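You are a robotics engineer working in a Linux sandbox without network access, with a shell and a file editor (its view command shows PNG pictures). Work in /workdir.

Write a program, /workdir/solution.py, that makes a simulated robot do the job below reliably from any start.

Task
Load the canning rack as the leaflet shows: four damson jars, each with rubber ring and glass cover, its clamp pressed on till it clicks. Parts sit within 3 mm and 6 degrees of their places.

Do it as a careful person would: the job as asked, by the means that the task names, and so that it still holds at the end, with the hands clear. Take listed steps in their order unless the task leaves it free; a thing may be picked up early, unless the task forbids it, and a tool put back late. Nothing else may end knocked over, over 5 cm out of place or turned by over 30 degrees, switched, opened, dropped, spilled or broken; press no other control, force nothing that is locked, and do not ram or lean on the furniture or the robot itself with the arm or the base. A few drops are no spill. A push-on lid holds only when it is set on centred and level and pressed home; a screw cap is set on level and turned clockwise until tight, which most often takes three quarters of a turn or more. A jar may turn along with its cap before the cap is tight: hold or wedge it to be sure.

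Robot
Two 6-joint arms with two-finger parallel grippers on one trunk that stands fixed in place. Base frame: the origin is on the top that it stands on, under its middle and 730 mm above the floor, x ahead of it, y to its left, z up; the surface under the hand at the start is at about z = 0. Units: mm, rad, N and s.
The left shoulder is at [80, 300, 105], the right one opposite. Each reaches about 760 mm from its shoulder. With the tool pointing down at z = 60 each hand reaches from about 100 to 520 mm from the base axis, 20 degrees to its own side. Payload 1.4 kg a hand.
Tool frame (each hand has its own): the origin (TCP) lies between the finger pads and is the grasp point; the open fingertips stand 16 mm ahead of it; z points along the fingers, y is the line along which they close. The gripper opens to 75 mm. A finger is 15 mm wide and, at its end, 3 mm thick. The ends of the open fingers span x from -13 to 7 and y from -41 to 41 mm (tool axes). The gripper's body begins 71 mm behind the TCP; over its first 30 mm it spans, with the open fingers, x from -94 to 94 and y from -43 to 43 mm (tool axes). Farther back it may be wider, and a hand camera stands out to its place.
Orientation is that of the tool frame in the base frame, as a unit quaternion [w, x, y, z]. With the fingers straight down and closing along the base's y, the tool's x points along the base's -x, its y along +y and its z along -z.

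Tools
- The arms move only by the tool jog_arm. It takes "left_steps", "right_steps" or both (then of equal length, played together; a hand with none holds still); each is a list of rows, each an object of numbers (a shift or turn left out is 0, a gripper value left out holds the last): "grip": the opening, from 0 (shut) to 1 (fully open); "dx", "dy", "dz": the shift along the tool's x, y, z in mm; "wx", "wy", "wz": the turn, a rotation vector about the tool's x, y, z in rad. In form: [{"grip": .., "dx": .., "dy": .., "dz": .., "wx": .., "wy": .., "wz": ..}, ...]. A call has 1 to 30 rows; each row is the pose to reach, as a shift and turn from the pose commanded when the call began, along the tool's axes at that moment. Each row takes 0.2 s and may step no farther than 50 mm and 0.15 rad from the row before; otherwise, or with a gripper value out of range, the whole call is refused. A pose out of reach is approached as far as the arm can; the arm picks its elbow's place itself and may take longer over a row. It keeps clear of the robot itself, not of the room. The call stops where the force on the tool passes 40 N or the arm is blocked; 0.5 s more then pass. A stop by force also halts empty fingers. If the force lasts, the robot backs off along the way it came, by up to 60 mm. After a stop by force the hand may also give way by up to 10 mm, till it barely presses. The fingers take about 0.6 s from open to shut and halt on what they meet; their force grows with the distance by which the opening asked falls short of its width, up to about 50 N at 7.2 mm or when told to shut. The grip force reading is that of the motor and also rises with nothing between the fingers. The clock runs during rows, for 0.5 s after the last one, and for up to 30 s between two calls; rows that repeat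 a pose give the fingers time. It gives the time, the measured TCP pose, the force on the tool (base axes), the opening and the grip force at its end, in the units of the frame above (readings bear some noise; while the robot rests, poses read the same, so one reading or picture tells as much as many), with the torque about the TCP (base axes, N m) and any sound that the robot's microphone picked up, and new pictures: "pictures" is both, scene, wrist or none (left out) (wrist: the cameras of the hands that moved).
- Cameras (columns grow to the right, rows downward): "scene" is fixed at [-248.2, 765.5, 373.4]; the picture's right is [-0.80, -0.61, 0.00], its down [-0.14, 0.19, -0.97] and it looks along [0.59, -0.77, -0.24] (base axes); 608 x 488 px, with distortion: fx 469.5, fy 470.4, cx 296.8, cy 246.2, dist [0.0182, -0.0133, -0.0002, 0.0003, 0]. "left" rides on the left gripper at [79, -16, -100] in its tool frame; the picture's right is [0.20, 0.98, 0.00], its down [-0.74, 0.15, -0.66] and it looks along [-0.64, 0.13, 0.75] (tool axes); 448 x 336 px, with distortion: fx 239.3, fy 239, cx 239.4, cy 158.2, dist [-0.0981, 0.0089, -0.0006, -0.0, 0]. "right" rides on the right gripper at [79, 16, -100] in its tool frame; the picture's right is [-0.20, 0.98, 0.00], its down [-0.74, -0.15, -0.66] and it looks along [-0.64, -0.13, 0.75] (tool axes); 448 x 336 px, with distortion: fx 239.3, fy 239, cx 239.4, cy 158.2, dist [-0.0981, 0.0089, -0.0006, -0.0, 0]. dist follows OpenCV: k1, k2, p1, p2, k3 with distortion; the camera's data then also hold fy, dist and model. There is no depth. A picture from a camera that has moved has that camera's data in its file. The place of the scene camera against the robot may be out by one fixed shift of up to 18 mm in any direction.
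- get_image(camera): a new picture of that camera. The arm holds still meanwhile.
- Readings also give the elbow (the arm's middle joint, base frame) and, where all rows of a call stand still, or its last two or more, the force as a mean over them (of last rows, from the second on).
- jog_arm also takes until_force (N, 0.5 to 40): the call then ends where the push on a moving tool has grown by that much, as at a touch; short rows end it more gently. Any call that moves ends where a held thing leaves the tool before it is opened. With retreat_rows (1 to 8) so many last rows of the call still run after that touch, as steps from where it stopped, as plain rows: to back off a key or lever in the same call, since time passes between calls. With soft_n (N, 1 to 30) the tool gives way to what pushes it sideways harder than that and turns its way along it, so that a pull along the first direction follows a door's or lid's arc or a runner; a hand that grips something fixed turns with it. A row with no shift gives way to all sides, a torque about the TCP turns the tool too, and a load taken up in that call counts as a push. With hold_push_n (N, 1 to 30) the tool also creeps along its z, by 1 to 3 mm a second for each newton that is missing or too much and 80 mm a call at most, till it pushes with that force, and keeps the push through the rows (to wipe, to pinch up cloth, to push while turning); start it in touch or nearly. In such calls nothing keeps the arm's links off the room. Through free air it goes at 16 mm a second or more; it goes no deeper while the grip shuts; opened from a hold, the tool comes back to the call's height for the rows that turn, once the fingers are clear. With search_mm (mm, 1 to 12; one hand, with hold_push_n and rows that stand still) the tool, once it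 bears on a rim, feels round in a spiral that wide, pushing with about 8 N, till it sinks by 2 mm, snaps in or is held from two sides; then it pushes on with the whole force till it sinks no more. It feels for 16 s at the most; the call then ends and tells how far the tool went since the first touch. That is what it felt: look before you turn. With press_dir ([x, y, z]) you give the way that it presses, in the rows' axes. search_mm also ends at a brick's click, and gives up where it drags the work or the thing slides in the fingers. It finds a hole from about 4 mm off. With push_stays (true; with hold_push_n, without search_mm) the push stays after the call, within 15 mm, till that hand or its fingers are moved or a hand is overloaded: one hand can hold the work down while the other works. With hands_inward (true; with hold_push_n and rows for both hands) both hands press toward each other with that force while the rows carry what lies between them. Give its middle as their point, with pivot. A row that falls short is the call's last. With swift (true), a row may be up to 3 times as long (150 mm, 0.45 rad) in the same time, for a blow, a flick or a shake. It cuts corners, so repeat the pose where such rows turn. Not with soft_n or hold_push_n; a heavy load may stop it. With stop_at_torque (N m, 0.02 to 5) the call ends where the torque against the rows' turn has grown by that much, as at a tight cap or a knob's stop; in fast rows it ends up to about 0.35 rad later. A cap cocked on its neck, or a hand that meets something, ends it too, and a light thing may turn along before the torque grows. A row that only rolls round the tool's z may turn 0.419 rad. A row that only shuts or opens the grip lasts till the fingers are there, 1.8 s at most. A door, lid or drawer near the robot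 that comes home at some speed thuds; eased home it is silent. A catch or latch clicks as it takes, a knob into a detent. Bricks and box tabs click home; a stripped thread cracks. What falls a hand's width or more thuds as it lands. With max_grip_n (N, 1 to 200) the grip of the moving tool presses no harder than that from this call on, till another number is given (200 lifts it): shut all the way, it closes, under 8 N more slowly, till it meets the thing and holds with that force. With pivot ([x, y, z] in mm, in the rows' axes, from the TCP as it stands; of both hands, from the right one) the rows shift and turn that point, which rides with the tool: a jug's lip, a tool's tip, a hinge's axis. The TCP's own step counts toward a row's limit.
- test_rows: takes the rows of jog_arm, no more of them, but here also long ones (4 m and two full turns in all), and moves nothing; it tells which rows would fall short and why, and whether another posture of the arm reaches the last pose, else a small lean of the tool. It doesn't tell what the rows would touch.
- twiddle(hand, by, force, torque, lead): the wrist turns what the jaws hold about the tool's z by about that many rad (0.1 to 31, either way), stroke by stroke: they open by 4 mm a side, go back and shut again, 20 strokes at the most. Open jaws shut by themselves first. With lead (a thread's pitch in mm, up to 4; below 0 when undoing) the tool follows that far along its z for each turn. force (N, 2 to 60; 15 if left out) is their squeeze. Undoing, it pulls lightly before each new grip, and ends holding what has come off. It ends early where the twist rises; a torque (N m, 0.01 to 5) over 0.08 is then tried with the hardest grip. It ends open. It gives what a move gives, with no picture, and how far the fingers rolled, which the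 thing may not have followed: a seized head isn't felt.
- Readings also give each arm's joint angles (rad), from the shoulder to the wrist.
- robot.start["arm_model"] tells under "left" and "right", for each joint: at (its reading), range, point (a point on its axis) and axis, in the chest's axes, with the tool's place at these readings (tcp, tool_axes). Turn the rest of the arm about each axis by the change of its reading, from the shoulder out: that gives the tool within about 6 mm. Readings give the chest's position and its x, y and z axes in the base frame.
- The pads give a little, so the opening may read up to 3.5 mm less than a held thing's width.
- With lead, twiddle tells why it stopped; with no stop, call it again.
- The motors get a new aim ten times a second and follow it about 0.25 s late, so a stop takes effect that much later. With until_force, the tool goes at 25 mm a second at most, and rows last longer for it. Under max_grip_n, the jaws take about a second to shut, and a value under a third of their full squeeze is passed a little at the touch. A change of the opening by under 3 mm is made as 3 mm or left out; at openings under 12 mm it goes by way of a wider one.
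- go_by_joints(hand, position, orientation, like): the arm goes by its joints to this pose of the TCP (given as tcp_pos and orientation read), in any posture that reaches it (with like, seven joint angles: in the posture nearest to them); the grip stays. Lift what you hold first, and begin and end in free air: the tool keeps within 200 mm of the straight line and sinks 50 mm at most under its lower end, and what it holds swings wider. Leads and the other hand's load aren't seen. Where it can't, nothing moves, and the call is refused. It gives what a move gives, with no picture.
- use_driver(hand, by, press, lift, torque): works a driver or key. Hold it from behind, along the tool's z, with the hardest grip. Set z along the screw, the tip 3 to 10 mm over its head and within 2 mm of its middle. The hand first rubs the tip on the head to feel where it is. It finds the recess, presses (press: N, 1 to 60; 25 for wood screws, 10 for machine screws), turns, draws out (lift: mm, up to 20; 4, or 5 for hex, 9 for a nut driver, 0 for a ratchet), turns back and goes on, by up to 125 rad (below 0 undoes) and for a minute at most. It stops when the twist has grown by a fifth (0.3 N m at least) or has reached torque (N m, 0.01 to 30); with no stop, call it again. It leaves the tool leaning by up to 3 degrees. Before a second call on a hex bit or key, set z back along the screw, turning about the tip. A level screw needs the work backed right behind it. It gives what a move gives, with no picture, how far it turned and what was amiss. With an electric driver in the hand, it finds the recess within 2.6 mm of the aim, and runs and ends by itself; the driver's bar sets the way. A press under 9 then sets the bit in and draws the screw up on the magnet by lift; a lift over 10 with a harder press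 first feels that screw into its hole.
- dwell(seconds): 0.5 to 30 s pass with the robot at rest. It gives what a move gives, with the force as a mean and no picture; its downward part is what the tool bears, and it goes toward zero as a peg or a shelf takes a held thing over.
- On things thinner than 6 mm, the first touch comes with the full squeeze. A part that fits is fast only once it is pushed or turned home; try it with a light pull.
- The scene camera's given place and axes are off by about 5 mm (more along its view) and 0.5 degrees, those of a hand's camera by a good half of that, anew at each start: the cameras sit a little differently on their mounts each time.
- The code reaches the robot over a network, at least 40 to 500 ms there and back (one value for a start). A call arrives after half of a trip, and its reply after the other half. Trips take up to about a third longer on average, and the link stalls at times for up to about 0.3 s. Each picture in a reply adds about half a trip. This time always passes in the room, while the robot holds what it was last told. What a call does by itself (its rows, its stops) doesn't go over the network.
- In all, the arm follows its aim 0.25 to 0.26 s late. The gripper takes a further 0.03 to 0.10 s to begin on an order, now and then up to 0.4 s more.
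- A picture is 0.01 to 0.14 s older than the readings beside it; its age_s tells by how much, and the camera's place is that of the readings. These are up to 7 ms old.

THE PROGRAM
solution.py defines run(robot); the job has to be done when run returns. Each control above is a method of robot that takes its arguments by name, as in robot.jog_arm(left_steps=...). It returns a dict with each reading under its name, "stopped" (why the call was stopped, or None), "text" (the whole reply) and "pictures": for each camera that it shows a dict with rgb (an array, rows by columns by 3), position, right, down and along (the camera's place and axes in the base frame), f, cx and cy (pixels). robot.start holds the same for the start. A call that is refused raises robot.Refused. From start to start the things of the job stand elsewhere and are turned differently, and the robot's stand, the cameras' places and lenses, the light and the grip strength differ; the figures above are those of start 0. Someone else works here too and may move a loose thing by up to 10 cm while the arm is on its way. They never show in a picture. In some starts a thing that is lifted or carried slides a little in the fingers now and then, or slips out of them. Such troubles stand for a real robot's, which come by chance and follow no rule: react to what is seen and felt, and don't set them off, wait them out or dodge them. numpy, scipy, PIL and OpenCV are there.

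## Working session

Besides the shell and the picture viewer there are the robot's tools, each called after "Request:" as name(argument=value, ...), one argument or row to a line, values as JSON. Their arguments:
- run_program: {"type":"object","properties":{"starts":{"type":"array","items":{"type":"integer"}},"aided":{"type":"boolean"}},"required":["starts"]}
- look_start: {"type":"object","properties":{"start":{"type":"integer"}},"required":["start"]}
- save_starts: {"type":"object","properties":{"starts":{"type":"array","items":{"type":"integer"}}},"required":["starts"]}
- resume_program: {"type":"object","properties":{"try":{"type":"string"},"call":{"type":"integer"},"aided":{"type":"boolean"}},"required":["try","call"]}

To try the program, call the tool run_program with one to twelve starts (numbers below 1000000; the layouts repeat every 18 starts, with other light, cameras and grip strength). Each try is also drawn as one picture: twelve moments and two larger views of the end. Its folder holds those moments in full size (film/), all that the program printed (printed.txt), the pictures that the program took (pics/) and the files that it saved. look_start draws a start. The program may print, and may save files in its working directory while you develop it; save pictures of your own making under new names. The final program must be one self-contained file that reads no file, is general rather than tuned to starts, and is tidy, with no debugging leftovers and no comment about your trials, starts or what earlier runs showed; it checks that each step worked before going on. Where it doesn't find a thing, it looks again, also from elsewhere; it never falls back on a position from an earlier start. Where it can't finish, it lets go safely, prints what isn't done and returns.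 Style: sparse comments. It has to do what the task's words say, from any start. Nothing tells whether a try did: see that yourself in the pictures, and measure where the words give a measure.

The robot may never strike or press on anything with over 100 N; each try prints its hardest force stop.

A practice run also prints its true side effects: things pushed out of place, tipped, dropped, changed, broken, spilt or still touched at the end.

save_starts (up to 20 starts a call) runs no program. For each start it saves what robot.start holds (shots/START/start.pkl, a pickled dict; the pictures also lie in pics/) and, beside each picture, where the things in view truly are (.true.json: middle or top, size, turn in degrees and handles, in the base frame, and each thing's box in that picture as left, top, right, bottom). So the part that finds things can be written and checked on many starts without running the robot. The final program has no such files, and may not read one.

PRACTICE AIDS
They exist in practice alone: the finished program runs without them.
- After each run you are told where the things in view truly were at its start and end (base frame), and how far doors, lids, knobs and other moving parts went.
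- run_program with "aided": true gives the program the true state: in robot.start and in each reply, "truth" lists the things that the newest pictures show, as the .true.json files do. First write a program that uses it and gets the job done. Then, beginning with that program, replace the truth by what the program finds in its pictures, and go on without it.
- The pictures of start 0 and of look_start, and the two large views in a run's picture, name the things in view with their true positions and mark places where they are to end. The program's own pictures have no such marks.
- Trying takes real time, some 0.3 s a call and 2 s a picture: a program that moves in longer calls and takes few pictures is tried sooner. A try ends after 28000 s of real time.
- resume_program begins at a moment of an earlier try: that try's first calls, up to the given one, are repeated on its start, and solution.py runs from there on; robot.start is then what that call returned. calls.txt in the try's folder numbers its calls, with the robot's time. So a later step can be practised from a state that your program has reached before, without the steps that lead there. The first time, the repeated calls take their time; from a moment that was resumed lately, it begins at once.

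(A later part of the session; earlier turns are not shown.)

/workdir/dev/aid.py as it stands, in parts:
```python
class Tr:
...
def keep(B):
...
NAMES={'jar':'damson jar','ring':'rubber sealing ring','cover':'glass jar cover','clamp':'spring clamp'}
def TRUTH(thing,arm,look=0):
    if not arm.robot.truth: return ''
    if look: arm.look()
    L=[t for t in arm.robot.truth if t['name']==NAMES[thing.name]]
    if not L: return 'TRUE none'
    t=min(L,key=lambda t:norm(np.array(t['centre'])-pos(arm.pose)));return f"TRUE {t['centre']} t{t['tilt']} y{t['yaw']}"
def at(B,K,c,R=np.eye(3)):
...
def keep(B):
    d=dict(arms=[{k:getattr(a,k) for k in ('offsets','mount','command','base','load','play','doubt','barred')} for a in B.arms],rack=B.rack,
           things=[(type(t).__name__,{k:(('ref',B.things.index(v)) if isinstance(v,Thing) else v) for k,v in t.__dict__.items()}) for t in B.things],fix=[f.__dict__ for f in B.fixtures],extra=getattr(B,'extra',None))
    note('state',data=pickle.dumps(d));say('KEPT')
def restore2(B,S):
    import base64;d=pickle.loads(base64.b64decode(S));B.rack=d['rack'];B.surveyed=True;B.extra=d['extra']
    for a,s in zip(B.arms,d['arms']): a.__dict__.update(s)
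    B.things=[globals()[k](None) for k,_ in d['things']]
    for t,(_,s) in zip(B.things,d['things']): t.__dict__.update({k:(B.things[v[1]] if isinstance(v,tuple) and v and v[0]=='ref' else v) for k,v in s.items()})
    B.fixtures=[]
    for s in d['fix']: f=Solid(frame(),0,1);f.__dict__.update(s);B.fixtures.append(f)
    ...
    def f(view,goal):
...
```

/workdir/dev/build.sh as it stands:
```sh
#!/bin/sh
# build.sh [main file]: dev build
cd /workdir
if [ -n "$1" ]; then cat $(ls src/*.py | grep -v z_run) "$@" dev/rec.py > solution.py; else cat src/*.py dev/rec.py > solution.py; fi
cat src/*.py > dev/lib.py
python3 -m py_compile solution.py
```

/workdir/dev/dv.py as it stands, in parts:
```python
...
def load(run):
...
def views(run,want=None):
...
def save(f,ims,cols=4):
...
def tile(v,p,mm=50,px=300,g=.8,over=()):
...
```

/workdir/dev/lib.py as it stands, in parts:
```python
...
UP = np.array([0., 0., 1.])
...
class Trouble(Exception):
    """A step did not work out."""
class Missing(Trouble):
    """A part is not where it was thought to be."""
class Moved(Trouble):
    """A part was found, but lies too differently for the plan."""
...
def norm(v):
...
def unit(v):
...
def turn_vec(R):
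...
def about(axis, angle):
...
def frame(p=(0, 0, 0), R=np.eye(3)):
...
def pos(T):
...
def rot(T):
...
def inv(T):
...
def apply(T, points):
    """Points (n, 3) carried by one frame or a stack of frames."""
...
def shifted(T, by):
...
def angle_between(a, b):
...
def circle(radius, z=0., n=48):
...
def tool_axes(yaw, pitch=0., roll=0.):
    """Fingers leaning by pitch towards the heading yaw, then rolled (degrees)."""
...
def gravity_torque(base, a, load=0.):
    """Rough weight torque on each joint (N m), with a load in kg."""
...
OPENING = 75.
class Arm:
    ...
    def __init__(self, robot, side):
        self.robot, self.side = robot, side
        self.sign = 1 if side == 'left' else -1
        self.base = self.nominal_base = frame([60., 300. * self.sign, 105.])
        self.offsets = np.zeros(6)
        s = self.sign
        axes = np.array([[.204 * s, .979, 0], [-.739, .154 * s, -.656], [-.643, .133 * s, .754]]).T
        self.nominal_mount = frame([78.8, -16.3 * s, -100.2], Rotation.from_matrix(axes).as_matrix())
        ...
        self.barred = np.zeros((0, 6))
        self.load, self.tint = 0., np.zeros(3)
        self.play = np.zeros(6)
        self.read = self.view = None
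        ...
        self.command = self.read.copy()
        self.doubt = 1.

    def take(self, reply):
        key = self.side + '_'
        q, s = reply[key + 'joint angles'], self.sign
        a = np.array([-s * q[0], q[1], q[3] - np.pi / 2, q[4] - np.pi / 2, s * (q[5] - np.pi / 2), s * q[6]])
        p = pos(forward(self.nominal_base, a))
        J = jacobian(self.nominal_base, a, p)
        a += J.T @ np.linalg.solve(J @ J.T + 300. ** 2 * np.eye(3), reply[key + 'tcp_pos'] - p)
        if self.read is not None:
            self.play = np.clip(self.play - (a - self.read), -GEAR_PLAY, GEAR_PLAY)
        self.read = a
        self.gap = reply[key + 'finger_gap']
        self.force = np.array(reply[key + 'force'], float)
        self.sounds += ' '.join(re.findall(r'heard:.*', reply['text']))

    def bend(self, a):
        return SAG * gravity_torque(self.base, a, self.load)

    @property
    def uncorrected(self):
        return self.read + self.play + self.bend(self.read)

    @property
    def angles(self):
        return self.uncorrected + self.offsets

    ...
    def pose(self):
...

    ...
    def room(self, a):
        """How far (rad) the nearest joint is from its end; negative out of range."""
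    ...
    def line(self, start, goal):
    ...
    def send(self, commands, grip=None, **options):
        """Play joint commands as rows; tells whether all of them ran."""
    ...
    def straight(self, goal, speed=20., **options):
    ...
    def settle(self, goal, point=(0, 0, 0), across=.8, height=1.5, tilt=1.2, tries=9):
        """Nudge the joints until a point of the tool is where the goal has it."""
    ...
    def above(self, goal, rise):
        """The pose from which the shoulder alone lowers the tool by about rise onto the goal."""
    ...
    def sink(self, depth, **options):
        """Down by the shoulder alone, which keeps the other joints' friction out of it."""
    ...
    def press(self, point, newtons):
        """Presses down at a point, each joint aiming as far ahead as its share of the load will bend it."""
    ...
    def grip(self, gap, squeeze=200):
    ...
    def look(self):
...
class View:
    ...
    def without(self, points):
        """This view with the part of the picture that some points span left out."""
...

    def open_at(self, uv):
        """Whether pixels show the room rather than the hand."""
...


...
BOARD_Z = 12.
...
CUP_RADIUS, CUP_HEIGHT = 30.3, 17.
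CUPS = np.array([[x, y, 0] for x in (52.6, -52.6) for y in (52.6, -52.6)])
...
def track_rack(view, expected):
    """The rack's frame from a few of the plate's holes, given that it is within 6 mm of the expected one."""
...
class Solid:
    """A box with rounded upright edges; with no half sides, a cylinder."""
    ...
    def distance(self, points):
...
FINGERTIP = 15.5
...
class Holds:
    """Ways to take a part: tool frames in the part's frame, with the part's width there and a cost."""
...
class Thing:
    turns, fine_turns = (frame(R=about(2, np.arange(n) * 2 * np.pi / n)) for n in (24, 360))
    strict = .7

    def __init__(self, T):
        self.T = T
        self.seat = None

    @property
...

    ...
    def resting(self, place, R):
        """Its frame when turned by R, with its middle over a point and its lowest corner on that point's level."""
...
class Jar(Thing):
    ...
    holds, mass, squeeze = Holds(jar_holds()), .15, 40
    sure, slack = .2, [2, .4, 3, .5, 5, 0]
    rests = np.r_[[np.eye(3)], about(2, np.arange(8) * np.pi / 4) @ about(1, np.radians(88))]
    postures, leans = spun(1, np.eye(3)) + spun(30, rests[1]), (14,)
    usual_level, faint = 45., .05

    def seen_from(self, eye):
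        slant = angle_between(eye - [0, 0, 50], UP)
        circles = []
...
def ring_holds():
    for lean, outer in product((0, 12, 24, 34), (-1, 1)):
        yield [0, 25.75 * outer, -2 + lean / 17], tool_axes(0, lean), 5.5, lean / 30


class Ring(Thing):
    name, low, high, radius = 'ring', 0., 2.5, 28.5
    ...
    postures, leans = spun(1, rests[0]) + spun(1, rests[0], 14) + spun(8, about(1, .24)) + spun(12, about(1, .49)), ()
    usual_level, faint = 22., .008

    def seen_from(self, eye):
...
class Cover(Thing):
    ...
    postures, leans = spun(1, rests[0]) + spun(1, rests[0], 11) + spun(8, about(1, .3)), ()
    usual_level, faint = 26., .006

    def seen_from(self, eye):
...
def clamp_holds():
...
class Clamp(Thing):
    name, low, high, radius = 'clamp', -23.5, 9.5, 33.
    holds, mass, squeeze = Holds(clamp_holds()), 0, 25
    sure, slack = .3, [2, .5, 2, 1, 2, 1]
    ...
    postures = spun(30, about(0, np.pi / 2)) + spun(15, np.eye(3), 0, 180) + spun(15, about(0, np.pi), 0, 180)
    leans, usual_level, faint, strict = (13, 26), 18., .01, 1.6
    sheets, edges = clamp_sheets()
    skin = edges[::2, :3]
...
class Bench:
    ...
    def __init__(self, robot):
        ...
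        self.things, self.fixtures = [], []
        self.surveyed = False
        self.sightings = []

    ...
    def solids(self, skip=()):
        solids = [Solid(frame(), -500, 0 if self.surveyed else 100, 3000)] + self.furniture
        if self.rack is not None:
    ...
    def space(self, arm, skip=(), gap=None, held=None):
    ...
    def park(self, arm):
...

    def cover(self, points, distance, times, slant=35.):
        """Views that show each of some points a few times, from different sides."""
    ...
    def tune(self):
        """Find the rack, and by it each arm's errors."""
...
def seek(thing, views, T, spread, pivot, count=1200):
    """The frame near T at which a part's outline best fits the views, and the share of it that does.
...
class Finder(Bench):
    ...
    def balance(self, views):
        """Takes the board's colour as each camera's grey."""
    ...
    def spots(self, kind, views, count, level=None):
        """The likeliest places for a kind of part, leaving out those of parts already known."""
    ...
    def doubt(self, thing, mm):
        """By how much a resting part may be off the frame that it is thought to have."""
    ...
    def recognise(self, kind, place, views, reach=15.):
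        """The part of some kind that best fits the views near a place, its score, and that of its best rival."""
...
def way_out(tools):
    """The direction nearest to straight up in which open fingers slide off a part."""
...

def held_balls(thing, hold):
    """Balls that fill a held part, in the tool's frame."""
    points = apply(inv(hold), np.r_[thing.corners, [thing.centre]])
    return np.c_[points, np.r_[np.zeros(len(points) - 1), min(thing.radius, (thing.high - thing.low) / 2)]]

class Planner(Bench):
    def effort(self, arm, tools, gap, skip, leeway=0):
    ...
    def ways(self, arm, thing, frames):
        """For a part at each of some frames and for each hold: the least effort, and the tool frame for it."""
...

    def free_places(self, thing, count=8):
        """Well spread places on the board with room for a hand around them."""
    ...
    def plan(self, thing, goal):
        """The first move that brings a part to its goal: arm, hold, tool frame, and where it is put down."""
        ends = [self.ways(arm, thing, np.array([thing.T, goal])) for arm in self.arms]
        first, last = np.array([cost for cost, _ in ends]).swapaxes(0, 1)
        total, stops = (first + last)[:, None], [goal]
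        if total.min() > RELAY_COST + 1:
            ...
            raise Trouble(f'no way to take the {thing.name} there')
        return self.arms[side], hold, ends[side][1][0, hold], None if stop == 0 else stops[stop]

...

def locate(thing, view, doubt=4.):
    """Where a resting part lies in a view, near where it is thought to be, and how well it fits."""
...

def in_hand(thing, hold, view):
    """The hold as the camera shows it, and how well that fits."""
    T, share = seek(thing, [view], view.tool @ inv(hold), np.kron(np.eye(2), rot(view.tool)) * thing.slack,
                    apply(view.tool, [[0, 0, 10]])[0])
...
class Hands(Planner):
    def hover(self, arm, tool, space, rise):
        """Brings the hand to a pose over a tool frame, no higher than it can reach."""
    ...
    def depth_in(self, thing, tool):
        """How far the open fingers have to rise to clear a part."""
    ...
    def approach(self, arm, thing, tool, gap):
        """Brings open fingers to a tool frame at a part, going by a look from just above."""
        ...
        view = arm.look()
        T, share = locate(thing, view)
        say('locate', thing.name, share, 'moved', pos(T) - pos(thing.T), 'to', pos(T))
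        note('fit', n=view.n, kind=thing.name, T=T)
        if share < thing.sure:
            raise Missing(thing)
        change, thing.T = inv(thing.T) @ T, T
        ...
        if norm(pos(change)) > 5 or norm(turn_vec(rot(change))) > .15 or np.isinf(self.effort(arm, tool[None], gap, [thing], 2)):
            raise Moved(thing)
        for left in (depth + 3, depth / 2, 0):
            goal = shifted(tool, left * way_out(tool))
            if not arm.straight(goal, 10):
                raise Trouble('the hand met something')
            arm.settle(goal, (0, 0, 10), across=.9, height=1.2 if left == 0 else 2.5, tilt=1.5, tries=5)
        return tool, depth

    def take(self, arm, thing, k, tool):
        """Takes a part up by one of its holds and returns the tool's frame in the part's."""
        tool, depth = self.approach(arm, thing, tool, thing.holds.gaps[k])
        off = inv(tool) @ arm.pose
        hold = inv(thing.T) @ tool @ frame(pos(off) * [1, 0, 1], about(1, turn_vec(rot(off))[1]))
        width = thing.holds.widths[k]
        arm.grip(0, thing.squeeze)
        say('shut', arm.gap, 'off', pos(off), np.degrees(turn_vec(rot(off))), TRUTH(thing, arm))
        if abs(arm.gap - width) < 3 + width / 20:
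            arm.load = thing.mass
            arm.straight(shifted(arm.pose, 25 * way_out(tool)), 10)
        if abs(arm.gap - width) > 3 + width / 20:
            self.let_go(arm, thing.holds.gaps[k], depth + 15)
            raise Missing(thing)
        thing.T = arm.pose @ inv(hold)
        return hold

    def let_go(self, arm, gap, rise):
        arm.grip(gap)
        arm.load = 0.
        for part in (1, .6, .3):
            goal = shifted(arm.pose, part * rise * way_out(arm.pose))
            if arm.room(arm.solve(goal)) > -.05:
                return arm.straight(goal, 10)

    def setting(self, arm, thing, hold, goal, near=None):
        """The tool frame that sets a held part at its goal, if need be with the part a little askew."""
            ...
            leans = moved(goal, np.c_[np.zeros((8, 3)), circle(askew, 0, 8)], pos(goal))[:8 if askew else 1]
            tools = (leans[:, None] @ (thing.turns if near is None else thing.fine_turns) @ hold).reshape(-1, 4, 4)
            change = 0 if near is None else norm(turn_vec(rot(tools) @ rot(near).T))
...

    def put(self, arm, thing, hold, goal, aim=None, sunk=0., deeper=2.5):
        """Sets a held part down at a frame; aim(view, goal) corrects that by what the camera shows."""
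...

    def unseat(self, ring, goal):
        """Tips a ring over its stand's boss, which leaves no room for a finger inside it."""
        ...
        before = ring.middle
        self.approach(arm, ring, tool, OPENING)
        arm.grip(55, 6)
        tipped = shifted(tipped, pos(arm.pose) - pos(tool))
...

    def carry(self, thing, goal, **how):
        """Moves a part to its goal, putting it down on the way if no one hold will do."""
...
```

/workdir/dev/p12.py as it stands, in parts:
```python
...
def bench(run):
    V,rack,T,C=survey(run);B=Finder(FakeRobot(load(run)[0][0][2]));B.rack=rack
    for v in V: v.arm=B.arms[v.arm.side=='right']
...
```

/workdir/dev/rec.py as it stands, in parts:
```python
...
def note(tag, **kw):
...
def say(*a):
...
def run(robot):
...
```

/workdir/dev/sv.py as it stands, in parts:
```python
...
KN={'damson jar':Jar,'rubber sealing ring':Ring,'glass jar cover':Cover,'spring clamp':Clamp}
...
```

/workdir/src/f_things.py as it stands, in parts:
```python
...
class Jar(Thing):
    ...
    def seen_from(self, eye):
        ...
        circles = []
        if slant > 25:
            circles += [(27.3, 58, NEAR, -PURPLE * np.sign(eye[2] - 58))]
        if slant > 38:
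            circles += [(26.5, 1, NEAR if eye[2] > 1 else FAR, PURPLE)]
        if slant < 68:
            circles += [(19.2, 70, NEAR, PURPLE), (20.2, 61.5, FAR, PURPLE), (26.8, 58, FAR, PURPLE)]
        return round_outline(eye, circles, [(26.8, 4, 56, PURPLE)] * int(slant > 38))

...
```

```bash
cd /workdir && sed -i 's/if slant > 25:/if slant > 32:/; s/(26.5, 1, NEAR/(26.2, 1.4, NEAR/; s/(20.2, 61.5, FAR/(19.9, 61.5, FAR/; s/\[(26.8, 4, 56, PURPLE)\]/[(26.2, 4, 56, PURPLE)]/' src/f_things.py; dev/build.sh; cat > dev/p18.py <<'E'
import sys,time;sys.path.insert(0,'/workdir/dev')
from dv import *
ims=[]
for run in('019_start2','022_start2'):
    REC,N=load(run);F={kw['n']:kw for n,t,kw in N if t=='fit' and kw['kind']=='jar'}
    for v in views(run,set(F)):
        j=Jar(F[v.n]['T']);t=min([t for t in v.truth if 'damson' in t['name']],key=lambda t:norm(np.array(t['centre'])-j.middle));c=np.array(t['centre'])
        held=v.gap<60
        T,sh=seek(j,[v],j.T,np.kron(np.eye(2),rot(v.tool))*[3,.4,3,.5,5,0] if held else [4,4,.6,.2,.2,0 if j.tilt<4 else 4],j.middle);k=Jar(T)
        print(run[:3],v.n,'held' if held else 'rest',round(sh,2),'old',j.middle-c,round(j.tilt-t['tilt'],1),'new',k.middle-c,round(k.tilt-t['tilt'],1))
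        ims.append(tile(v,k.middle,60,300,.7,[(k,T,(0,255,0))]))
save('a.png',ims[-12:],6)
E
python3 dev/p18.py
```

```text
019 5 rest 0.43 old [1.04 1.71 0.01] 0.0 new [1.58 1.36 0.07] 0.0
019 17 held 0.51 old [2.65 1.06 0.58] -0.4 new [3.76 0.03 0.29] -0.4
019 34 rest 0.61 old [ 0.59  0.95 -0.02] 0.0 new [0.91 0.97 0.03] 0.0
019 47 held 0.37 old [ 5.84 -1.76  0.86] 3.2 new [ 5.74 -1.64  2.59] -0.7
019 60 rest 0.58 old [ 1.   -0.69  0.  ] 0.0 new [1.01 0.19 0.01] 0.0
019 71 held 0.42 old [ 4.68 -2.15  0.78] 0.3 new [ 4.49 -1.96  1.26] 2.5
022 6 rest 0.65 old [-5.12 -0.28  0.  ] 0.0 new [ 2.26  1.66 -0.03] -0.0
022 9 rest 0.66 old [-5.31 -0.74  0.  ] 0.0 new [ 2.29  1.23 -0.02] -0.0
022 21 held 0.42 old [4.22 2.56 9.28] 0.8 new [2.58 0.87 2.15] -0.7
```

View /workdir/v/a.png

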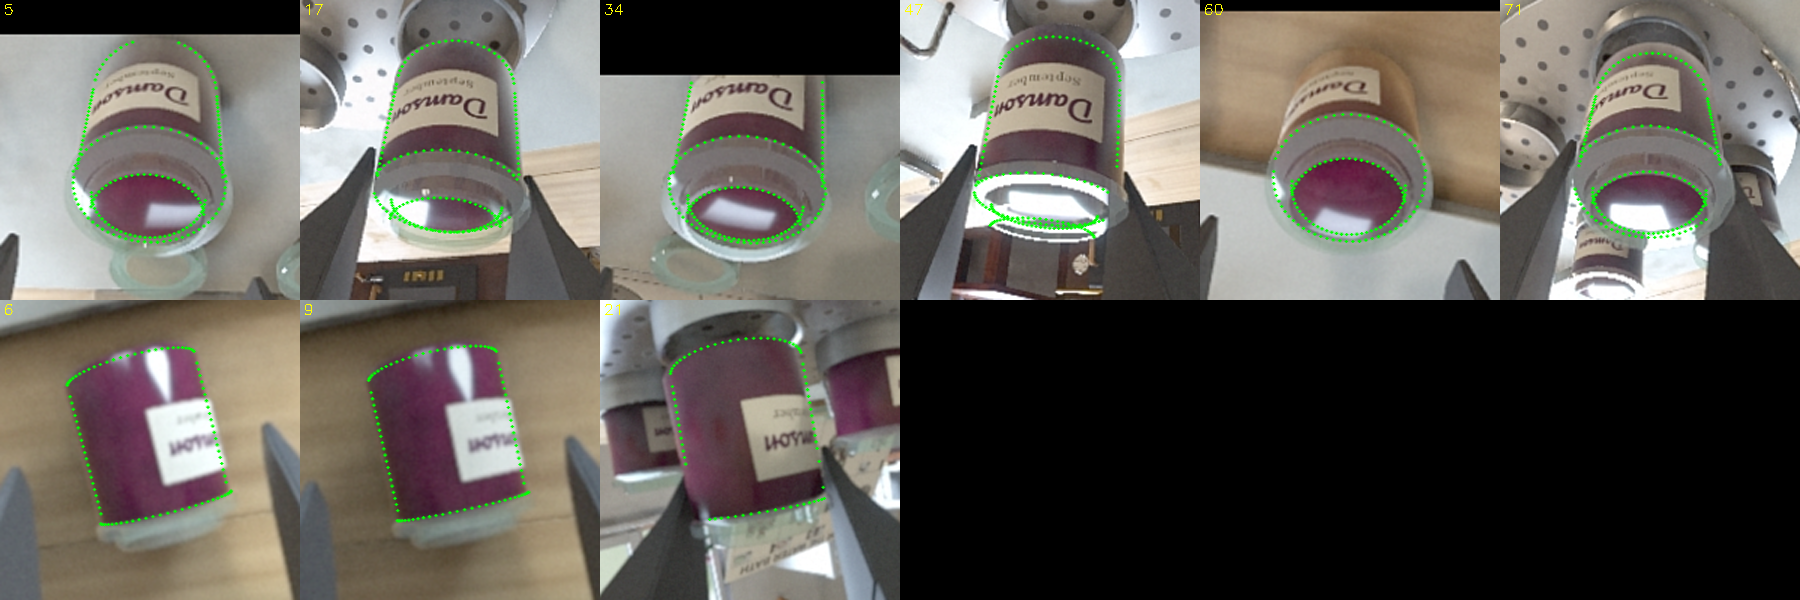

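```bash
cd /workdir && grep -h "carry(" dev/e1[4-7].py | head -3; cp -r src dev/src_v1; python3 - <<'E'
p='src/b_arm.py';s=open(p).read()
s=s.replace("        self.load, self.tint = 0., np.zeros(3)\n","        self.held, self.tint = None, np.zeros(3)\n")
s=s.replace("gravity_torque(self.base, a, self.load)","gravity_torque(self.base, a, self.held.mass if self.held else 0.)")
s=s.replace('''                self.doubt = 1.
                return False
            self.command = part[-1]
        return True
''','''                self.doubt = 1.
                if self.held:
                    self.take(self.robot.dwell(seconds=1.))
                    self.check_hold()
                return False
            self.command = part[-1]
            self.check_hold()
        return True

    def check_hold(self):
        thing = self.held
        if thing and self.gap < thing.width - 2.5 - thing.width / 10:
            self.held, thing.T = None, self.pose @ inv(thing.hold)
            raise Missing(f'the {thing.name} slipped out')
''')
open(p,'w').write(s)

p='src/f_things.py';s=open(p).read()
s=s.replace("        self.seat = None\n","        self.cup = self.hold = self.width = None\n        self.failures = 0\n")
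s=s.replace("    usual_level, faint = 45., .05\n","    usual_level, faint, likely = 45., .03, .25\n    seat, sunk = 0., CUP_HEIGHT\n")
s=s.replace("    usual_level, faint = 22., .008\n","    usual_level, faint, likely = 22., .004, .35\n    seat, sunk = 65., 0.\n")
s=s.replace("    usual_level, faint = 26., .006\n","    usual_level, faint, likely = 26., .003, .25\n    seat, sunk = 67., 2.5\n")
s=s.replace("    leans, usual_level, faint, strict = (13, 26), 18., .01, 1.6\n","    leans, strict = (13, 26), 1.6\n    usual_level, faint, likely = 18., .01, .2\n    seat, sunk = 77., 23.5\n")
s=s.replace("holds, mass, squeeze = Holds(clamp_holds()), 0, 25","holds, mass, squeeze = Holds(clamp_holds()), 0, 35")
s=s.replace("sure, slack = .2, [2, .4, 3, .5, 5, 0]","sure, slack = .28, [2, .4, 2.5, .5, 4, 0]")
s=s.replace('''        yield [0, 25.75 * outer, -2 + lean / 17], tool_axes(0, lean), 5.5, lean / 30
''','''        yield [0, 25.75 * outer, -2 + lean / 17], tool_axes(0, lean), 5.5, lean / 30
    for lean, outer in product((0, 10, 20), (-1, 1)):
        yield [0, 25.75 * outer, .1 + lean / 9], tool_axes(0, lean), 5.5, 4 + lean / 10
''')
open(p,'w').write(s)

p='src/g_bench.py';s=open(p).read()
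s=s.replace("        self.surveyed = False\n","        self.unknown_height = 100.\n").replace("0 if self.surveyed else 100","self.unknown_height")
s=s.replace("def cover(self, points","def views_of(self, points")
open(p,'w').write(s)

p='src/h_plan.py';s=open(p).read()
s=s.replace("class Planner(Bench):","class Planner(Finder):")
s=s.replace('''        ends = [self.ways(arm, thing, np.array([thing.T, goal])) for arm in self.arms]
        first, last = np.array([cost for cost, _ in ends]).swapaxes(0, 1)
        total''','''        first, last, tools = self.ends(thing, goal)
        total''')
s=s.replace("ends[side][1][0, hold]","tools[side, hold]")
s=s.replace('''    def free_places(''','''    def ends(self, thing, goal):
        """By arm and hold: the effort of taking a part, that of setting it at its goal, and the tool frame to take it."""
        costs, tools = map(np.array, zip(*(self.ways(arm, thing, np.array([thing.T, goal])) for arm in self.arms)))
        if isinstance(thing, Clamp):
            costs[:, 1, angle_between(thing.holds.frames[:, :3, 2], -UP) > 37] = np.inf
        return costs[:, 0], costs[:, 1], tools[:, 0]

    def free_places(''')
open(p,'w').write(s)

p='src/i_hands.py';s=open(p).read()
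a,b=s.index('def locate('),s.index('def in_hand(')
s=s[:a]+s[b:]
s=s.replace("T, share = locate(thing, view)","T, share = seek(thing, [view], thing.T, self.doubt(thing, 3), thing.middle)")
s=s.replace('''        if share < thing.sure:
            raise Missing(thing)''','''        if share < thing.sure:
            raise Missing(f'the {thing.name} is not there')''')
s=s.replace("raise Moved(thing)","raise Moved(f'the {thing.name} lies otherwise')")
a,b=s.index('    def take('),s.index('    def setting(')
s=s[:a]+'''    def take(self, arm, thing, k, tool):
        """Takes a part up by one of its holds."""
        tool, depth = self.approach(arm, thing, tool, thing.holds.gaps[k])
        off = inv(tool) @ arm.pose
        thing.hold = inv(thing.T) @ tool @ frame(pos(off) * [1, 0, 1], about(1, turn_vec(rot(off))[1]))
        thing.width = thing.holds.widths[k]
        arm.grip(0, thing.squeeze)
        say('shut', arm.gap, 'off', pos(off), np.degrees(turn_vec(rot(off))), TRUTH(thing, arm))
        if abs(arm.gap - thing.width) > 2.5 + thing.width / 20:
            self.let_go(arm, thing.holds.gaps[k], depth + 15)
            raise Missing(f'the fingers missed the {thing.name}')
        arm.held = thing
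        arm.straight(shifted(arm.pose, 25 * way_out(tool)), 10)

    def let_go(self, arm, gap, rise):
        arm.held = None
        arm.grip(gap)
        self.rise(arm, rise)

    def rise(self, arm, height):
        for part in (1, .6, .3):
            goal = shifted(arm.pose, part * height * way_out(arm.pose))
            if np.all(arm.room(arm.line(arm.pose, goal)[1:]) > -.05):
                return arm.straight(goal, 10)

'''+s[b:]
s=s.replace("def setting(self, arm, thing, hold, goal, near=None):","def setting(self, arm, thing, goal, near=None):").replace("thing.fine_turns) @ hold)","thing.fine_turns) @ thing.hold)")
a,b=s.index('    def put('),s.index('    def unseat(')
s=s[:a]+'''    def as_seen(self, view, goal):
        """A frame on the rack, corrected by where a view has the rack."""
        T = track_rack(view, self.rack)
        return goal if T is None else shifted(goal, pos(T @ inv(self.rack) @ goal) - pos(goal))

    def put(self, arm, thing, goal, on_rack=False):
        """Lowers a held part onto a frame; tells by how much it stayed above it."""
        sunk = thing.sunk if on_rack else 0.
        tool = self.setting(arm, thing, goal)
        for _ in range(3):
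            self.hover(arm, tool, self.space(arm, [thing], held=held_balls(thing)), sunk + 22)
            view = arm.look()
            seen, share = in_hand(thing, view)
            off = inv(thing.hold) @ seen
            say('in hand', share, pos(off), np.degrees(turn_vec(rot(off))), 'gap', arm.gap, 'at', (view.tool @ inv(seen) @ np.r_[thing.centre, 1])[:3], TRUTH(thing, arm))
            note('fit', n=view.n, kind=thing.name, T=view.tool @ inv(seen))
            if share > thing.sure:
                thing.hold = seen
            hidden = apply(view.tool @ inv(thing.hold), thing.corners)
            aimed = self.as_seen(view.without(hidden), goal) if on_rack else goal
            before, tool = tool, self.setting(arm, thing, aimed, tool)
            if norm(turn_vec(rot(tool) @ rot(before).T)) < .08 and norm(pos(tool) - pos(before)) < 8:
                break
        foot = apply(inv(thing.hold), [[0, 0, thing.low]])[0]
        entry = shifted(tool, [0, 0, sunk])
        start = arm.above(entry, 4.5)
        arm.straight(shifted(start, [0, 0, 2]), 8)
        ok = arm.settle(start, foot, across=.5, height=1.5, tilt=1.5, tries=12)
        say('entry', ok, apply(arm.pose, [foot])[0] - apply(start, [foot])[0], 'want', pos(aimed), TRUTH(thing, arm, 1))
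        arm.sink((apply(arm.pose, [foot]) - apply(entry, [foot]))[0, 2] + 2.5, touching=True)
        if sunk:
            arm.straight(shifted(tool, [0, 0, -2.5]), 6, touching=True)
        say('down', apply(arm.pose, [foot])[0] - apply(tool, [foot])[0], arm.force, TRUTH(thing, arm, 1))
        thing.T = tool @ inv(thing.hold)
        return (apply(arm.pose, [foot]) - apply(tool, [foot]))[0, 2]

    def release(self, arm):
        self.let_go(arm, min(arm.gap + (6 if arm.gap < 8 else 14), OPENING), self.depth_in(arm.held, arm.pose) + 20)

'''+s[b:]
s=s.replace('''def in_hand(thing, hold, view):''','''def in_hand(thing, view):''').replace("view.tool @ inv(hold), np.kron","view.tool @ inv(thing.hold), np.kron")
a=s.index('    def carry(')
s=s[:a]+'''    def fetch(self, thing, goal):
        """Gets a part into a hand that can set it at its goal, putting it down on the way if no one hold will do."""
        for _ in range(9):
            try:
                if isinstance(thing, Ring) and thing.on_stand:
                    self.unseat(thing, goal)
                arm, k, tool, stop = self.plan(thing, goal)
                say('---', thing.name, thing.middle, arm.side, 'hold', k, 'lean', angle_between(tool[:3, 2], -UP), 'stop', None if stop is None else (pos(stop), angle_between(stop[:3, 2], UP)))
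                self.take(arm, thing, k, tool)
            except Moved:
                continue
            if stop is None:
                return arm
            self.put(arm, thing, stop)
            self.release(arm)
        raise Trouble(f'the {thing.name} did not get there')

    def set_aside(self, arm):
        """Puts down what a hand still holds, on a free place if it can."""
        thing = arm.held
        self.rise(arm, 30)
        rests = [thing.resting(place, R) for place in self.free_places(thing) for R in thing.rests]
        costs = [self.effort(arm, rest @ thing.turns @ thing.hold, arm.gap + 14, [thing]).min() for rest in rests]
        for k in [k for k in np.argsort(costs)[:3] if costs[k] < np.inf]:
            try:
                self.put(arm, thing, rests[k])
                return self.release(arm)
            except Trouble:
                if not arm.held:
                    raise
        arm.sink(min(arm.pose[2, 3], 150), until_force=10.)
        thing.T = arm.pose @ inv(thing.hold)
        self.release(arm)
'''
s=s.replace("        self.approach(arm, ring, tool, OPENING)\n","        tool, _ = self.approach(arm, ring, tool, OPENING)\n",0)
open(p,'w').write(s)
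p='src/h_plan.py';s=open(p).read()
s=s.replace("def held_balls(thing, hold):","def held_balls(thing):").replace("apply(inv(hold), np.r_[thing.corners","apply(inv(thing.hold), np.r_[thing.corners")
open(p,'w').write(s)
p='src/f_things.py';s=open(p).read()
s=s.replace('''    def seen_from(self, eye):
        under, over = (0, 2.5)''','''    @property
    def on_stand(self):
        return self.tilt < 12 and 23 < self.middle[2] < 32

    def seen_from(self, eye):
        under, over = (0, 2.5)''')
open(p,'w').write(s)
E
cat > src/j_job.py <<'E'


# ------------------------------------------------------------------ the job

STEPS = (Jar, Ring, Cover, Clamp)


class Loader(Hands):
    def loose(self, kind):
        return [thing for thing in self.things if isinstance(thing, kind) and thing.cup is None]

    def lacking(self, kind):
        return len(CUPS) - sum(isinstance(thing, kind) for thing in self.things)

    def collect(self, kind, views):
        """Adds the parts of a kind that the views show and that are not yet known."""
        found = [self.recognise(kind, place, views) for place in self.spots(kind, views, self.lacking(kind) + kind.decoys)]
        for thing, score, _ in sorted(found, key=lambda f: -f[1]):
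            say('found', thing.name, score, thing.middle, thing.tilt)
            if self.lacking(kind) and score > kind.likely and all(norm(thing.middle - t.middle) > 28 for t in self.things):
                self.things.append(thing)
                self.note_stand(thing)

    def note_stand(self, thing):
        foot = thing.middle * [1, 1, 0]
        if all(fixture.distance(foot + 20 * UP) > 15 for fixture in self.fixtures):
            if isinstance(thing, Ring) and thing.on_stand:
                self.fixtures.append(Solid(frame(foot), BOARD_Z, 29.5, 33))
            elif isinstance(thing, Cover) and thing.level and 20 < thing.T[2, 3] < 26:
                self.fixtures.append(Solid(frame(foot), BOARD_Z, 26, 19))

    def survey(self):
        views = self.tune() + self.views_of(self.ground(30, 110), (250, 320), 3)
        self.balance(views)
        for kind in STEPS:
            self.collect(kind, views)
        self.search(Jar)

    def search(self, kind, near=None):
        """Looks for lacking parts, first round a place, then all over the bench."""
        ground = self.ground(25, 130)
        areas = [ground[::2], ground] if near is None else [ground[norm((ground - near)[:, :2]) < 135], ground]
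        for points in areas:
            self.unknown_height = 85. * bool(self.lacking(Jar))
            if self.lacking(kind) and len(points):
                self.collect(kind, self.views_of(points, (225, 290), 3))
        self.unknown_height = 0.

    def close_views(self, thing):
        return self.views_of(thing.middle + circle(35, 0, 6), (175, 215), 3, 50)

    def inspect(self, thing):
        """Makes sure of how a loose part lies."""
        views = []
        for _ in range(2):
            views += self.close_views(thing)
            seen, score, rival = self.recognise(type(thing), thing.middle, views, 12)
            say('inspect', thing.name, len(views), score, rival, seen.middle if score else '', seen.tilt if score else '', TRUTH(seen if score else thing, self.arms[0], 0, 1))
            if score > thing.likely + .08 and (score > rival + .08 or not isinstance(thing, Clamp)):
                break
        if score < thing.likely:
            raise Missing(f'the {thing.name} is not there')
        thing.T = seen.T

    def seat(self, kind, cup):
        return self.rack @ frame(CUPS[cup] + kind.seat * UP, about(2, np.pi / 2))

    def misfit(self, thing, goal, views):
        """How a part sits on the rack: its shift (mm) and tilt (degrees) from its place, and how well that was seen."""
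        goals = [self.as_seen(view, goal) for view in views]
        views = [view.shifted(pos(goal) - pos(seen)) for view, seen in zip(views, goals)]
        size = 1 if len(views) == 1 else 2
        T, share = seek(thing, views, goal, np.array([2, 2, 1, 3, 3, 2 * isinstance(thing, Clamp)]) * size, pos(goal))
        for view in views: note('fit', n=view.n, kind=thing.name, T=T)
        thing.T = T
        return pos(T) - pos(goal), thing.tilt, share

    def sits_well(self, arm, thing, goal):
        for views in (lambda: [arm.look()], lambda: self.close_views(thing)):
            thing.T = goal
            shift, tilt, share = self.misfit(thing, goal, views())
            say('check', thing.name, shift, tilt, share, TRUTH(thing, arm, 0, 1))
            if share > thing.sure and norm(shift) < thing.allowed[0] and tilt < thing.allowed[1]:
                thing.T = goal
                return True
        if share < thing.sure:
            raise Missing(f'the {thing.name} is not in its place')
        return False

    def square_up(self, thing, goal):
        """Shuts the fingers lightly across a jar's flange, which centres a ring or cover that lies askew on it."""
        offset = pos(thing.T) - pos(goal) - 20 * thing.T[:3, 2]
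        middle = pos(goal) + (Ring.seat - thing.seat) * UP
        axes = np.array([tool_axes(*a) for a in product(range(0, 360, 15), (0, 12, 24, 34), (0,))])
        tools = frame(middle - (FINGERTIP - 7) * axes[..., 2], axes)
        aside = 1 - np.abs(axes[:, :2, 1] @ unit(offset[:2]))
        costs = [self.effort(arm, tools, OPENING, [thing]) + 8 * aside for arm in self.arms]
        side, k = np.unravel_index(np.argmin(costs), np.shape(costs))
        arm, tool = self.arms[side], tools[k]
        if np.isinf(np.min(costs)):
            raise Trouble(f'no way to centre the {thing.name}')
        arm.grip(OPENING)
        self.hover(arm, tool, self.space(arm), 40)
        self.descend(arm, self.as_seen(arm.look(), tool), 20)
        arm.grip(54, 8)
        self.let_go(arm, OPENING, 40)
        return arm

    def snap(self, arm, clamp):
        """Presses the held clamp down until it is heard to snap."""
        for force in (12., 20., 27., 34.):
            resting, arm.sounds = arm.read.copy(), ''
            arm.press(pos(clamp.T), force * np.array([.3, .55, .8, 1, 1, 1]))
            say('press', force, arm.force, arm.stop, arm.sounds, TRUTH(clamp, arm, 1))
            arm.send([resting] * 2)
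            if re.search('snap|click', arm.sounds):
                return True
        return False

    def mount(self, thing, cup):
        """Brings a loose part to its place on the rack, and checks it there."""
        kind = type(thing)
        goal = self.seat(kind, cup)
        aim = shifted(goal, 9 * UP * (kind is Ring))
        arm = self.fetch(thing, aim)
        for _ in range(3):
            short = self.put(arm, thing, aim, on_rack=True)
            if short < 9 and (kind is not Clamp or self.snap(arm, thing)):
                break
            self.rise(arm, thing.sunk + 12)
        else:
            raise Trouble(f'the {thing.name} did not go home')
        self.release(arm)
        for _ in range(3):
            if kind is Clamp or self.sits_well(arm, thing, goal):
                thing.T, thing.cup = goal, cup
                return
            if kind is Jar or norm(pos(thing.T) - pos(goal)) > 9:
                break
            arm = self.square_up(thing, goal)
        raise Trouble(f'the {thing.name} does not sit well')

    def choose(self, kind, cup):
        """The loose part that is the least trouble to bring to a cup."""
        def effort(thing):
            if thing.T[2, 3] > 60 and norm((thing.middle - pos(self.seat(kind, cup)))[:2]) < 40:
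                return -1
            first, last, _ = self.ends(thing, self.seat(kind, cup))
            return 20 * thing.failures + min((first + last).min(), first.min() + 6, 19)

        if not self.loose(kind):
            self.search(kind)
        if not self.loose(kind):
            raise Trouble(f'no {kind.name} was found')
        return min(self.loose(kind), key=effort)

    def load(self, kind, cup):
        """Tries a few times to get a part of a kind onto a cup; tells what kept it from that."""
        for _ in range(6):
            thing = None
            try:
                thing = self.choose(kind, cup)
                if thing.T[2, 3] < 60:
                    self.inspect(thing)
                self.mount(thing, cup)
                return None
            except Trouble as trouble:
                reason = trouble
                say('TROUBLE', repr(trouble))
            if thing is None:
                break
            self.recover(thing, isinstance(reason, Missing))
        return reason

    def recover(self, thing, lost):
        thing.failures += 1
        for arm in self.arms:
            try:
                if arm.held:
                    self.set_aside(arm)
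                elif np.abs(arm.angles - arm.parked).max() > .1:
                    self.rise(arm, 25)
                arm.grip(OPENING)
            except Trouble as trouble:
                lost = lost or isinstance(trouble, Missing)
        if lost:
            self.things.remove(thing)
            self.search(type(thing), thing.middle)

    def work(self):
        self.survey()
        keep(self)
        self.fill(STEPS)

    def fill(self, steps):
        cups = list(range(len(CUPS)))
        for kind in steps:
            for cup in list(cups):
                if any(isinstance(t, kind) and t.cup == cup for t in self.things): continue
                reason = self.load(kind, cup)
                if reason:
                    print(f'Not done: cup {cup + 1} lacks its {kind.name} and what goes on it ({reason}).')
                    cups.remove(cup)
                keep(self)

    def withdraw(self):
        for arm in self.arms:
            try:
                if arm.held:
                    self.set_aside(arm)
                self.park(arm)
            except Trouble:
                self.let_go(arm, OPENING, 100)
E
cat > src/z_run.py <<'E'


def run(robot):
    loader = Loader(robot)
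    try:
        loader.work()
    except (Trouble, robot.Refused) as trouble:
        print(f'Not done: the rack is not fully loaded ({trouble}).')
    loader.withdraw()
E
python3 - <<'E'
p='src/i_hands.py';s=open(p).read()
s=s.replace('''        for left in (depth + 3, depth / 2, 0):
            goal = shifted(tool, left * way_out(tool))
            if not arm.straight(goal, 10):
                raise Trouble('the hand met something')
            arm.settle(goal, (0, 0, 10), across=.9, height=1.2 if left == 0 else 2.5, tilt=1.5, tries=5)
        return tool, depth
''','''        self.descend(arm, tool, depth)
        return tool, depth

    def descend(self, arm, tool, depth):
        for left in (depth + 3, depth / 2, 0):
            goal = shifted(tool, left * way_out(tool))
            if not arm.straight(goal, 10):
                raise Trouble('the hand met something')
            arm.settle(goal, (0, 0, 10), across=.9, height=1.2 if left == 0 else 2.5, tilt=1.5, tries=5)
''')
open(p,'w').write(s)
p='src/c_view.py';s=open(p).read()
s=s.replace('''    def open_at(''','''    def shifted(self, by):
        view = copy(self)
        view.camera = shifted(self.camera, by)
        return view

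    def open_at(''')
open(p,'w').write(s)
p='src/f_things.py';s=open(p).read()
s=s.replace("    strict = .7\n","    strict, decoys = .7, 1\n").replace("leans, strict = (13, 26), 1.6","leans, strict, decoys = (13, 26), 1.6, 4")
s=s.replace("seat, sunk = 0., CUP_HEIGHT","seat, sunk, allowed = 0., CUP_HEIGHT, (4, 5)").replace("seat, sunk = 65., 0.","seat, sunk, allowed = 65., 0., (2.8, 3.5)").replace("seat, sunk = 67., 2.5","seat, sunk, allowed = 67., 2.5, (2.8, 3)")
open(p,'w').write(s)
p='dev/aid.py';s=open(p).read()
s=s.replace("def TRUTH(thing,arm,look=0):","def TRUTH(thing,arm,look=0,own=0):").replace("-pos(arm.pose)));return f","-(thing.middle if own else pos(arm.pose))));return f")
s=s.replace("('offsets','mount','command','base','load','play','doubt','barred')","('offsets','mount','command','base','tint','play','doubt','barred')").replace("B.rack=d['rack'];B.surveyed=True","B.rack=d['rack'];B.unknown_height=0.")
open(p,'w').write(s)
E
cat > dev/build.sh <<'E'
#!/bin/sh
# build.sh [extra files]: dev build (extra files may override run)
cd /workdir
cat src/*.py dev/aid.py "$@" dev/rec.py > solution.py
(cat src/*.py; echo 'say=note=keep=TRUTH=lambda *a,**k:None') > dev/lib.py
python3 -m py_compile solution.py
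E
dev/build.sh; sed -i 's/B=Finder/B=Loader/' dev/p12.py; cat > dev/p19.py <<'E'
import sys,time;sys.path.insert(0,'/workdir/dev')
from p12 import *
import lib
for run in sys.argv[1:]:
    B,V,T,C=bench(run);out=[];t0=time.time()
    for K in STEPS:
        L=[];lib.say=lambda *a:L.append(a);B.collect(K,V);out.append('|'+K.name)
        for _,n,s,m,tl in L:
            t=min([t for t in T if KN[t['name']] is K],key=lambda t:norm((t['c']-m)[:2]));e=norm(t['c']-m);dt=tl-t['tilt']
            out.append(f'{s:.2f}'[1:].lstrip('0')+('X' if e>30 else f'(e{e:.0f} t{dt:.0f})' if e>3.5 or abs(dt)>3.5 else '')+('' if any(norm(x.middle-m)<.01 for x in B.things) else '-'))
    print(run[4:],f'{time.time()-t0:.0f}s',len(B.fixtures),*out)
E
export OMP_NUM_THREADS=1; (python3 dev/p19.py 029_start{18,21,23,25,26} 028_start3 > /tmp/a &  python3 dev/p19.py 029_start{27,28,29,30,32} 028_start14 >/tmp/b; wait); cat /tmp/a /tmp/b
```

```text
        arm,tool=B.carry(jar,B.rack@frame(cup),aim=aim(cup),sunk=CUP_HEIGHT)
    arm,tool=B.carry(jar,B.rack@frame(cup),aim=cupaim(B,cup),sunk=CUP_HEIGHT)
start18 20s 8 |jar .81 .70 .66 .48 .38(e4 t-3)- |ring .82 .81 .81 .75 .06X- |cover .48 .47 .44 .38 .08X- |clamp .46 .46X .46 .42 .36- .09X- .08X- .02X-
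start21 23s 8 |jar .67 .62 .58 .56 .25(e22 t4)- |ring .80 .78 .77 .74 .04X- |cover .50 .44 .42 .38 .04X- |clamp .54(e3 t-5) .48 .37 .09X- .09X- .08X- .06(e28 t-0)- .04X-
start23 18s 8 |jar .61 .58 .52 .51(e12 t-0)- .49 |ring .82 .79 .77 .77 .07X- |cover .38 .37 .34 .29 .07X- |clamp .46 .39(e7 t3) .37 .27X- .06X- .03(e29 t-0)- .04(e24 t-0)- .06X-
start27 21s 8 |jar .73 .71 .66(e4 t2) .62 .14(e18 t1)- |ring .77 .77 .72 .66 .01X- |cover .40 .38 .37 .32 .12X- |clamp .54(e6 t23) .50 .48(e4 t-1)- .38 .37- .32X .18X- .07X-Traceback (most recent call last):
  File "/workdir/dev/p19.py", line 7, in <module>
    L=[];lib.say=lambda *a:L.append(a);B.collect(K,V);out.append('|'+K.name)
                                       ~~~~~~~~~^^^^^
  File "/workdir/dev/lib.py", line 1742, in collect
    say('found', thing.name, score, thing.middle, thing.tilt)
                                    ^^^^^^^^^^^^
  File "/workdir/dev/lib.py", line 958, in middle
    return apply(self.T, [self.centre])[0]
           ~~~~~^^^^^^^^^^^^^^^^^^^^^^^
  File "/workdir/dev/lib.py", line 82, in apply
    return np.asarray(points, float) @ rot(T).swapaxes(-1, -2) + pos(T)[..., None, :]
                                       ~~~^^^
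  File "/workdir/dev/lib.py", line 72, in rot
    return T[..., :3, :3]
           ~^^^^^^^^^^^^^
TypeError: 'NoneType' object is not subscriptable
Traceback (most recent call last):
  File "/workdir/dev/p19.py", line 7, in <module>
    L=[];lib.say=lambda *a:L.append(a);B.collect(K,V);out.append('|'+K.name)
                                       ~~~~~~~~~^^^^^
  File "/workdir/dev/lib.py", line 1742, in collect
    say('found', thing.name, score, thing.middle, thing.tilt)
                                    ^^^^^^^^^^^^
  File "/workdir/dev/lib.py", line 958, in middle
    return apply(self.T, [self.centre])[0]
           ~~~~~^^^^^^^^^^^^^^^^^^^^^^^
  File "/workdir/dev/lib.py", line 82, in apply
    return np.asarray(points, float) @ rot(T).swapaxes(-1, -2) + pos(T)[..., None, :]
                                       ~~~^^^
  File "/workdir/dev/lib.py", line 72, in rot
    return T[..., :3, :3]
           ~^^^^^^^^^^^^^
TypeError: 'NoneType' object is not subscriptable
```

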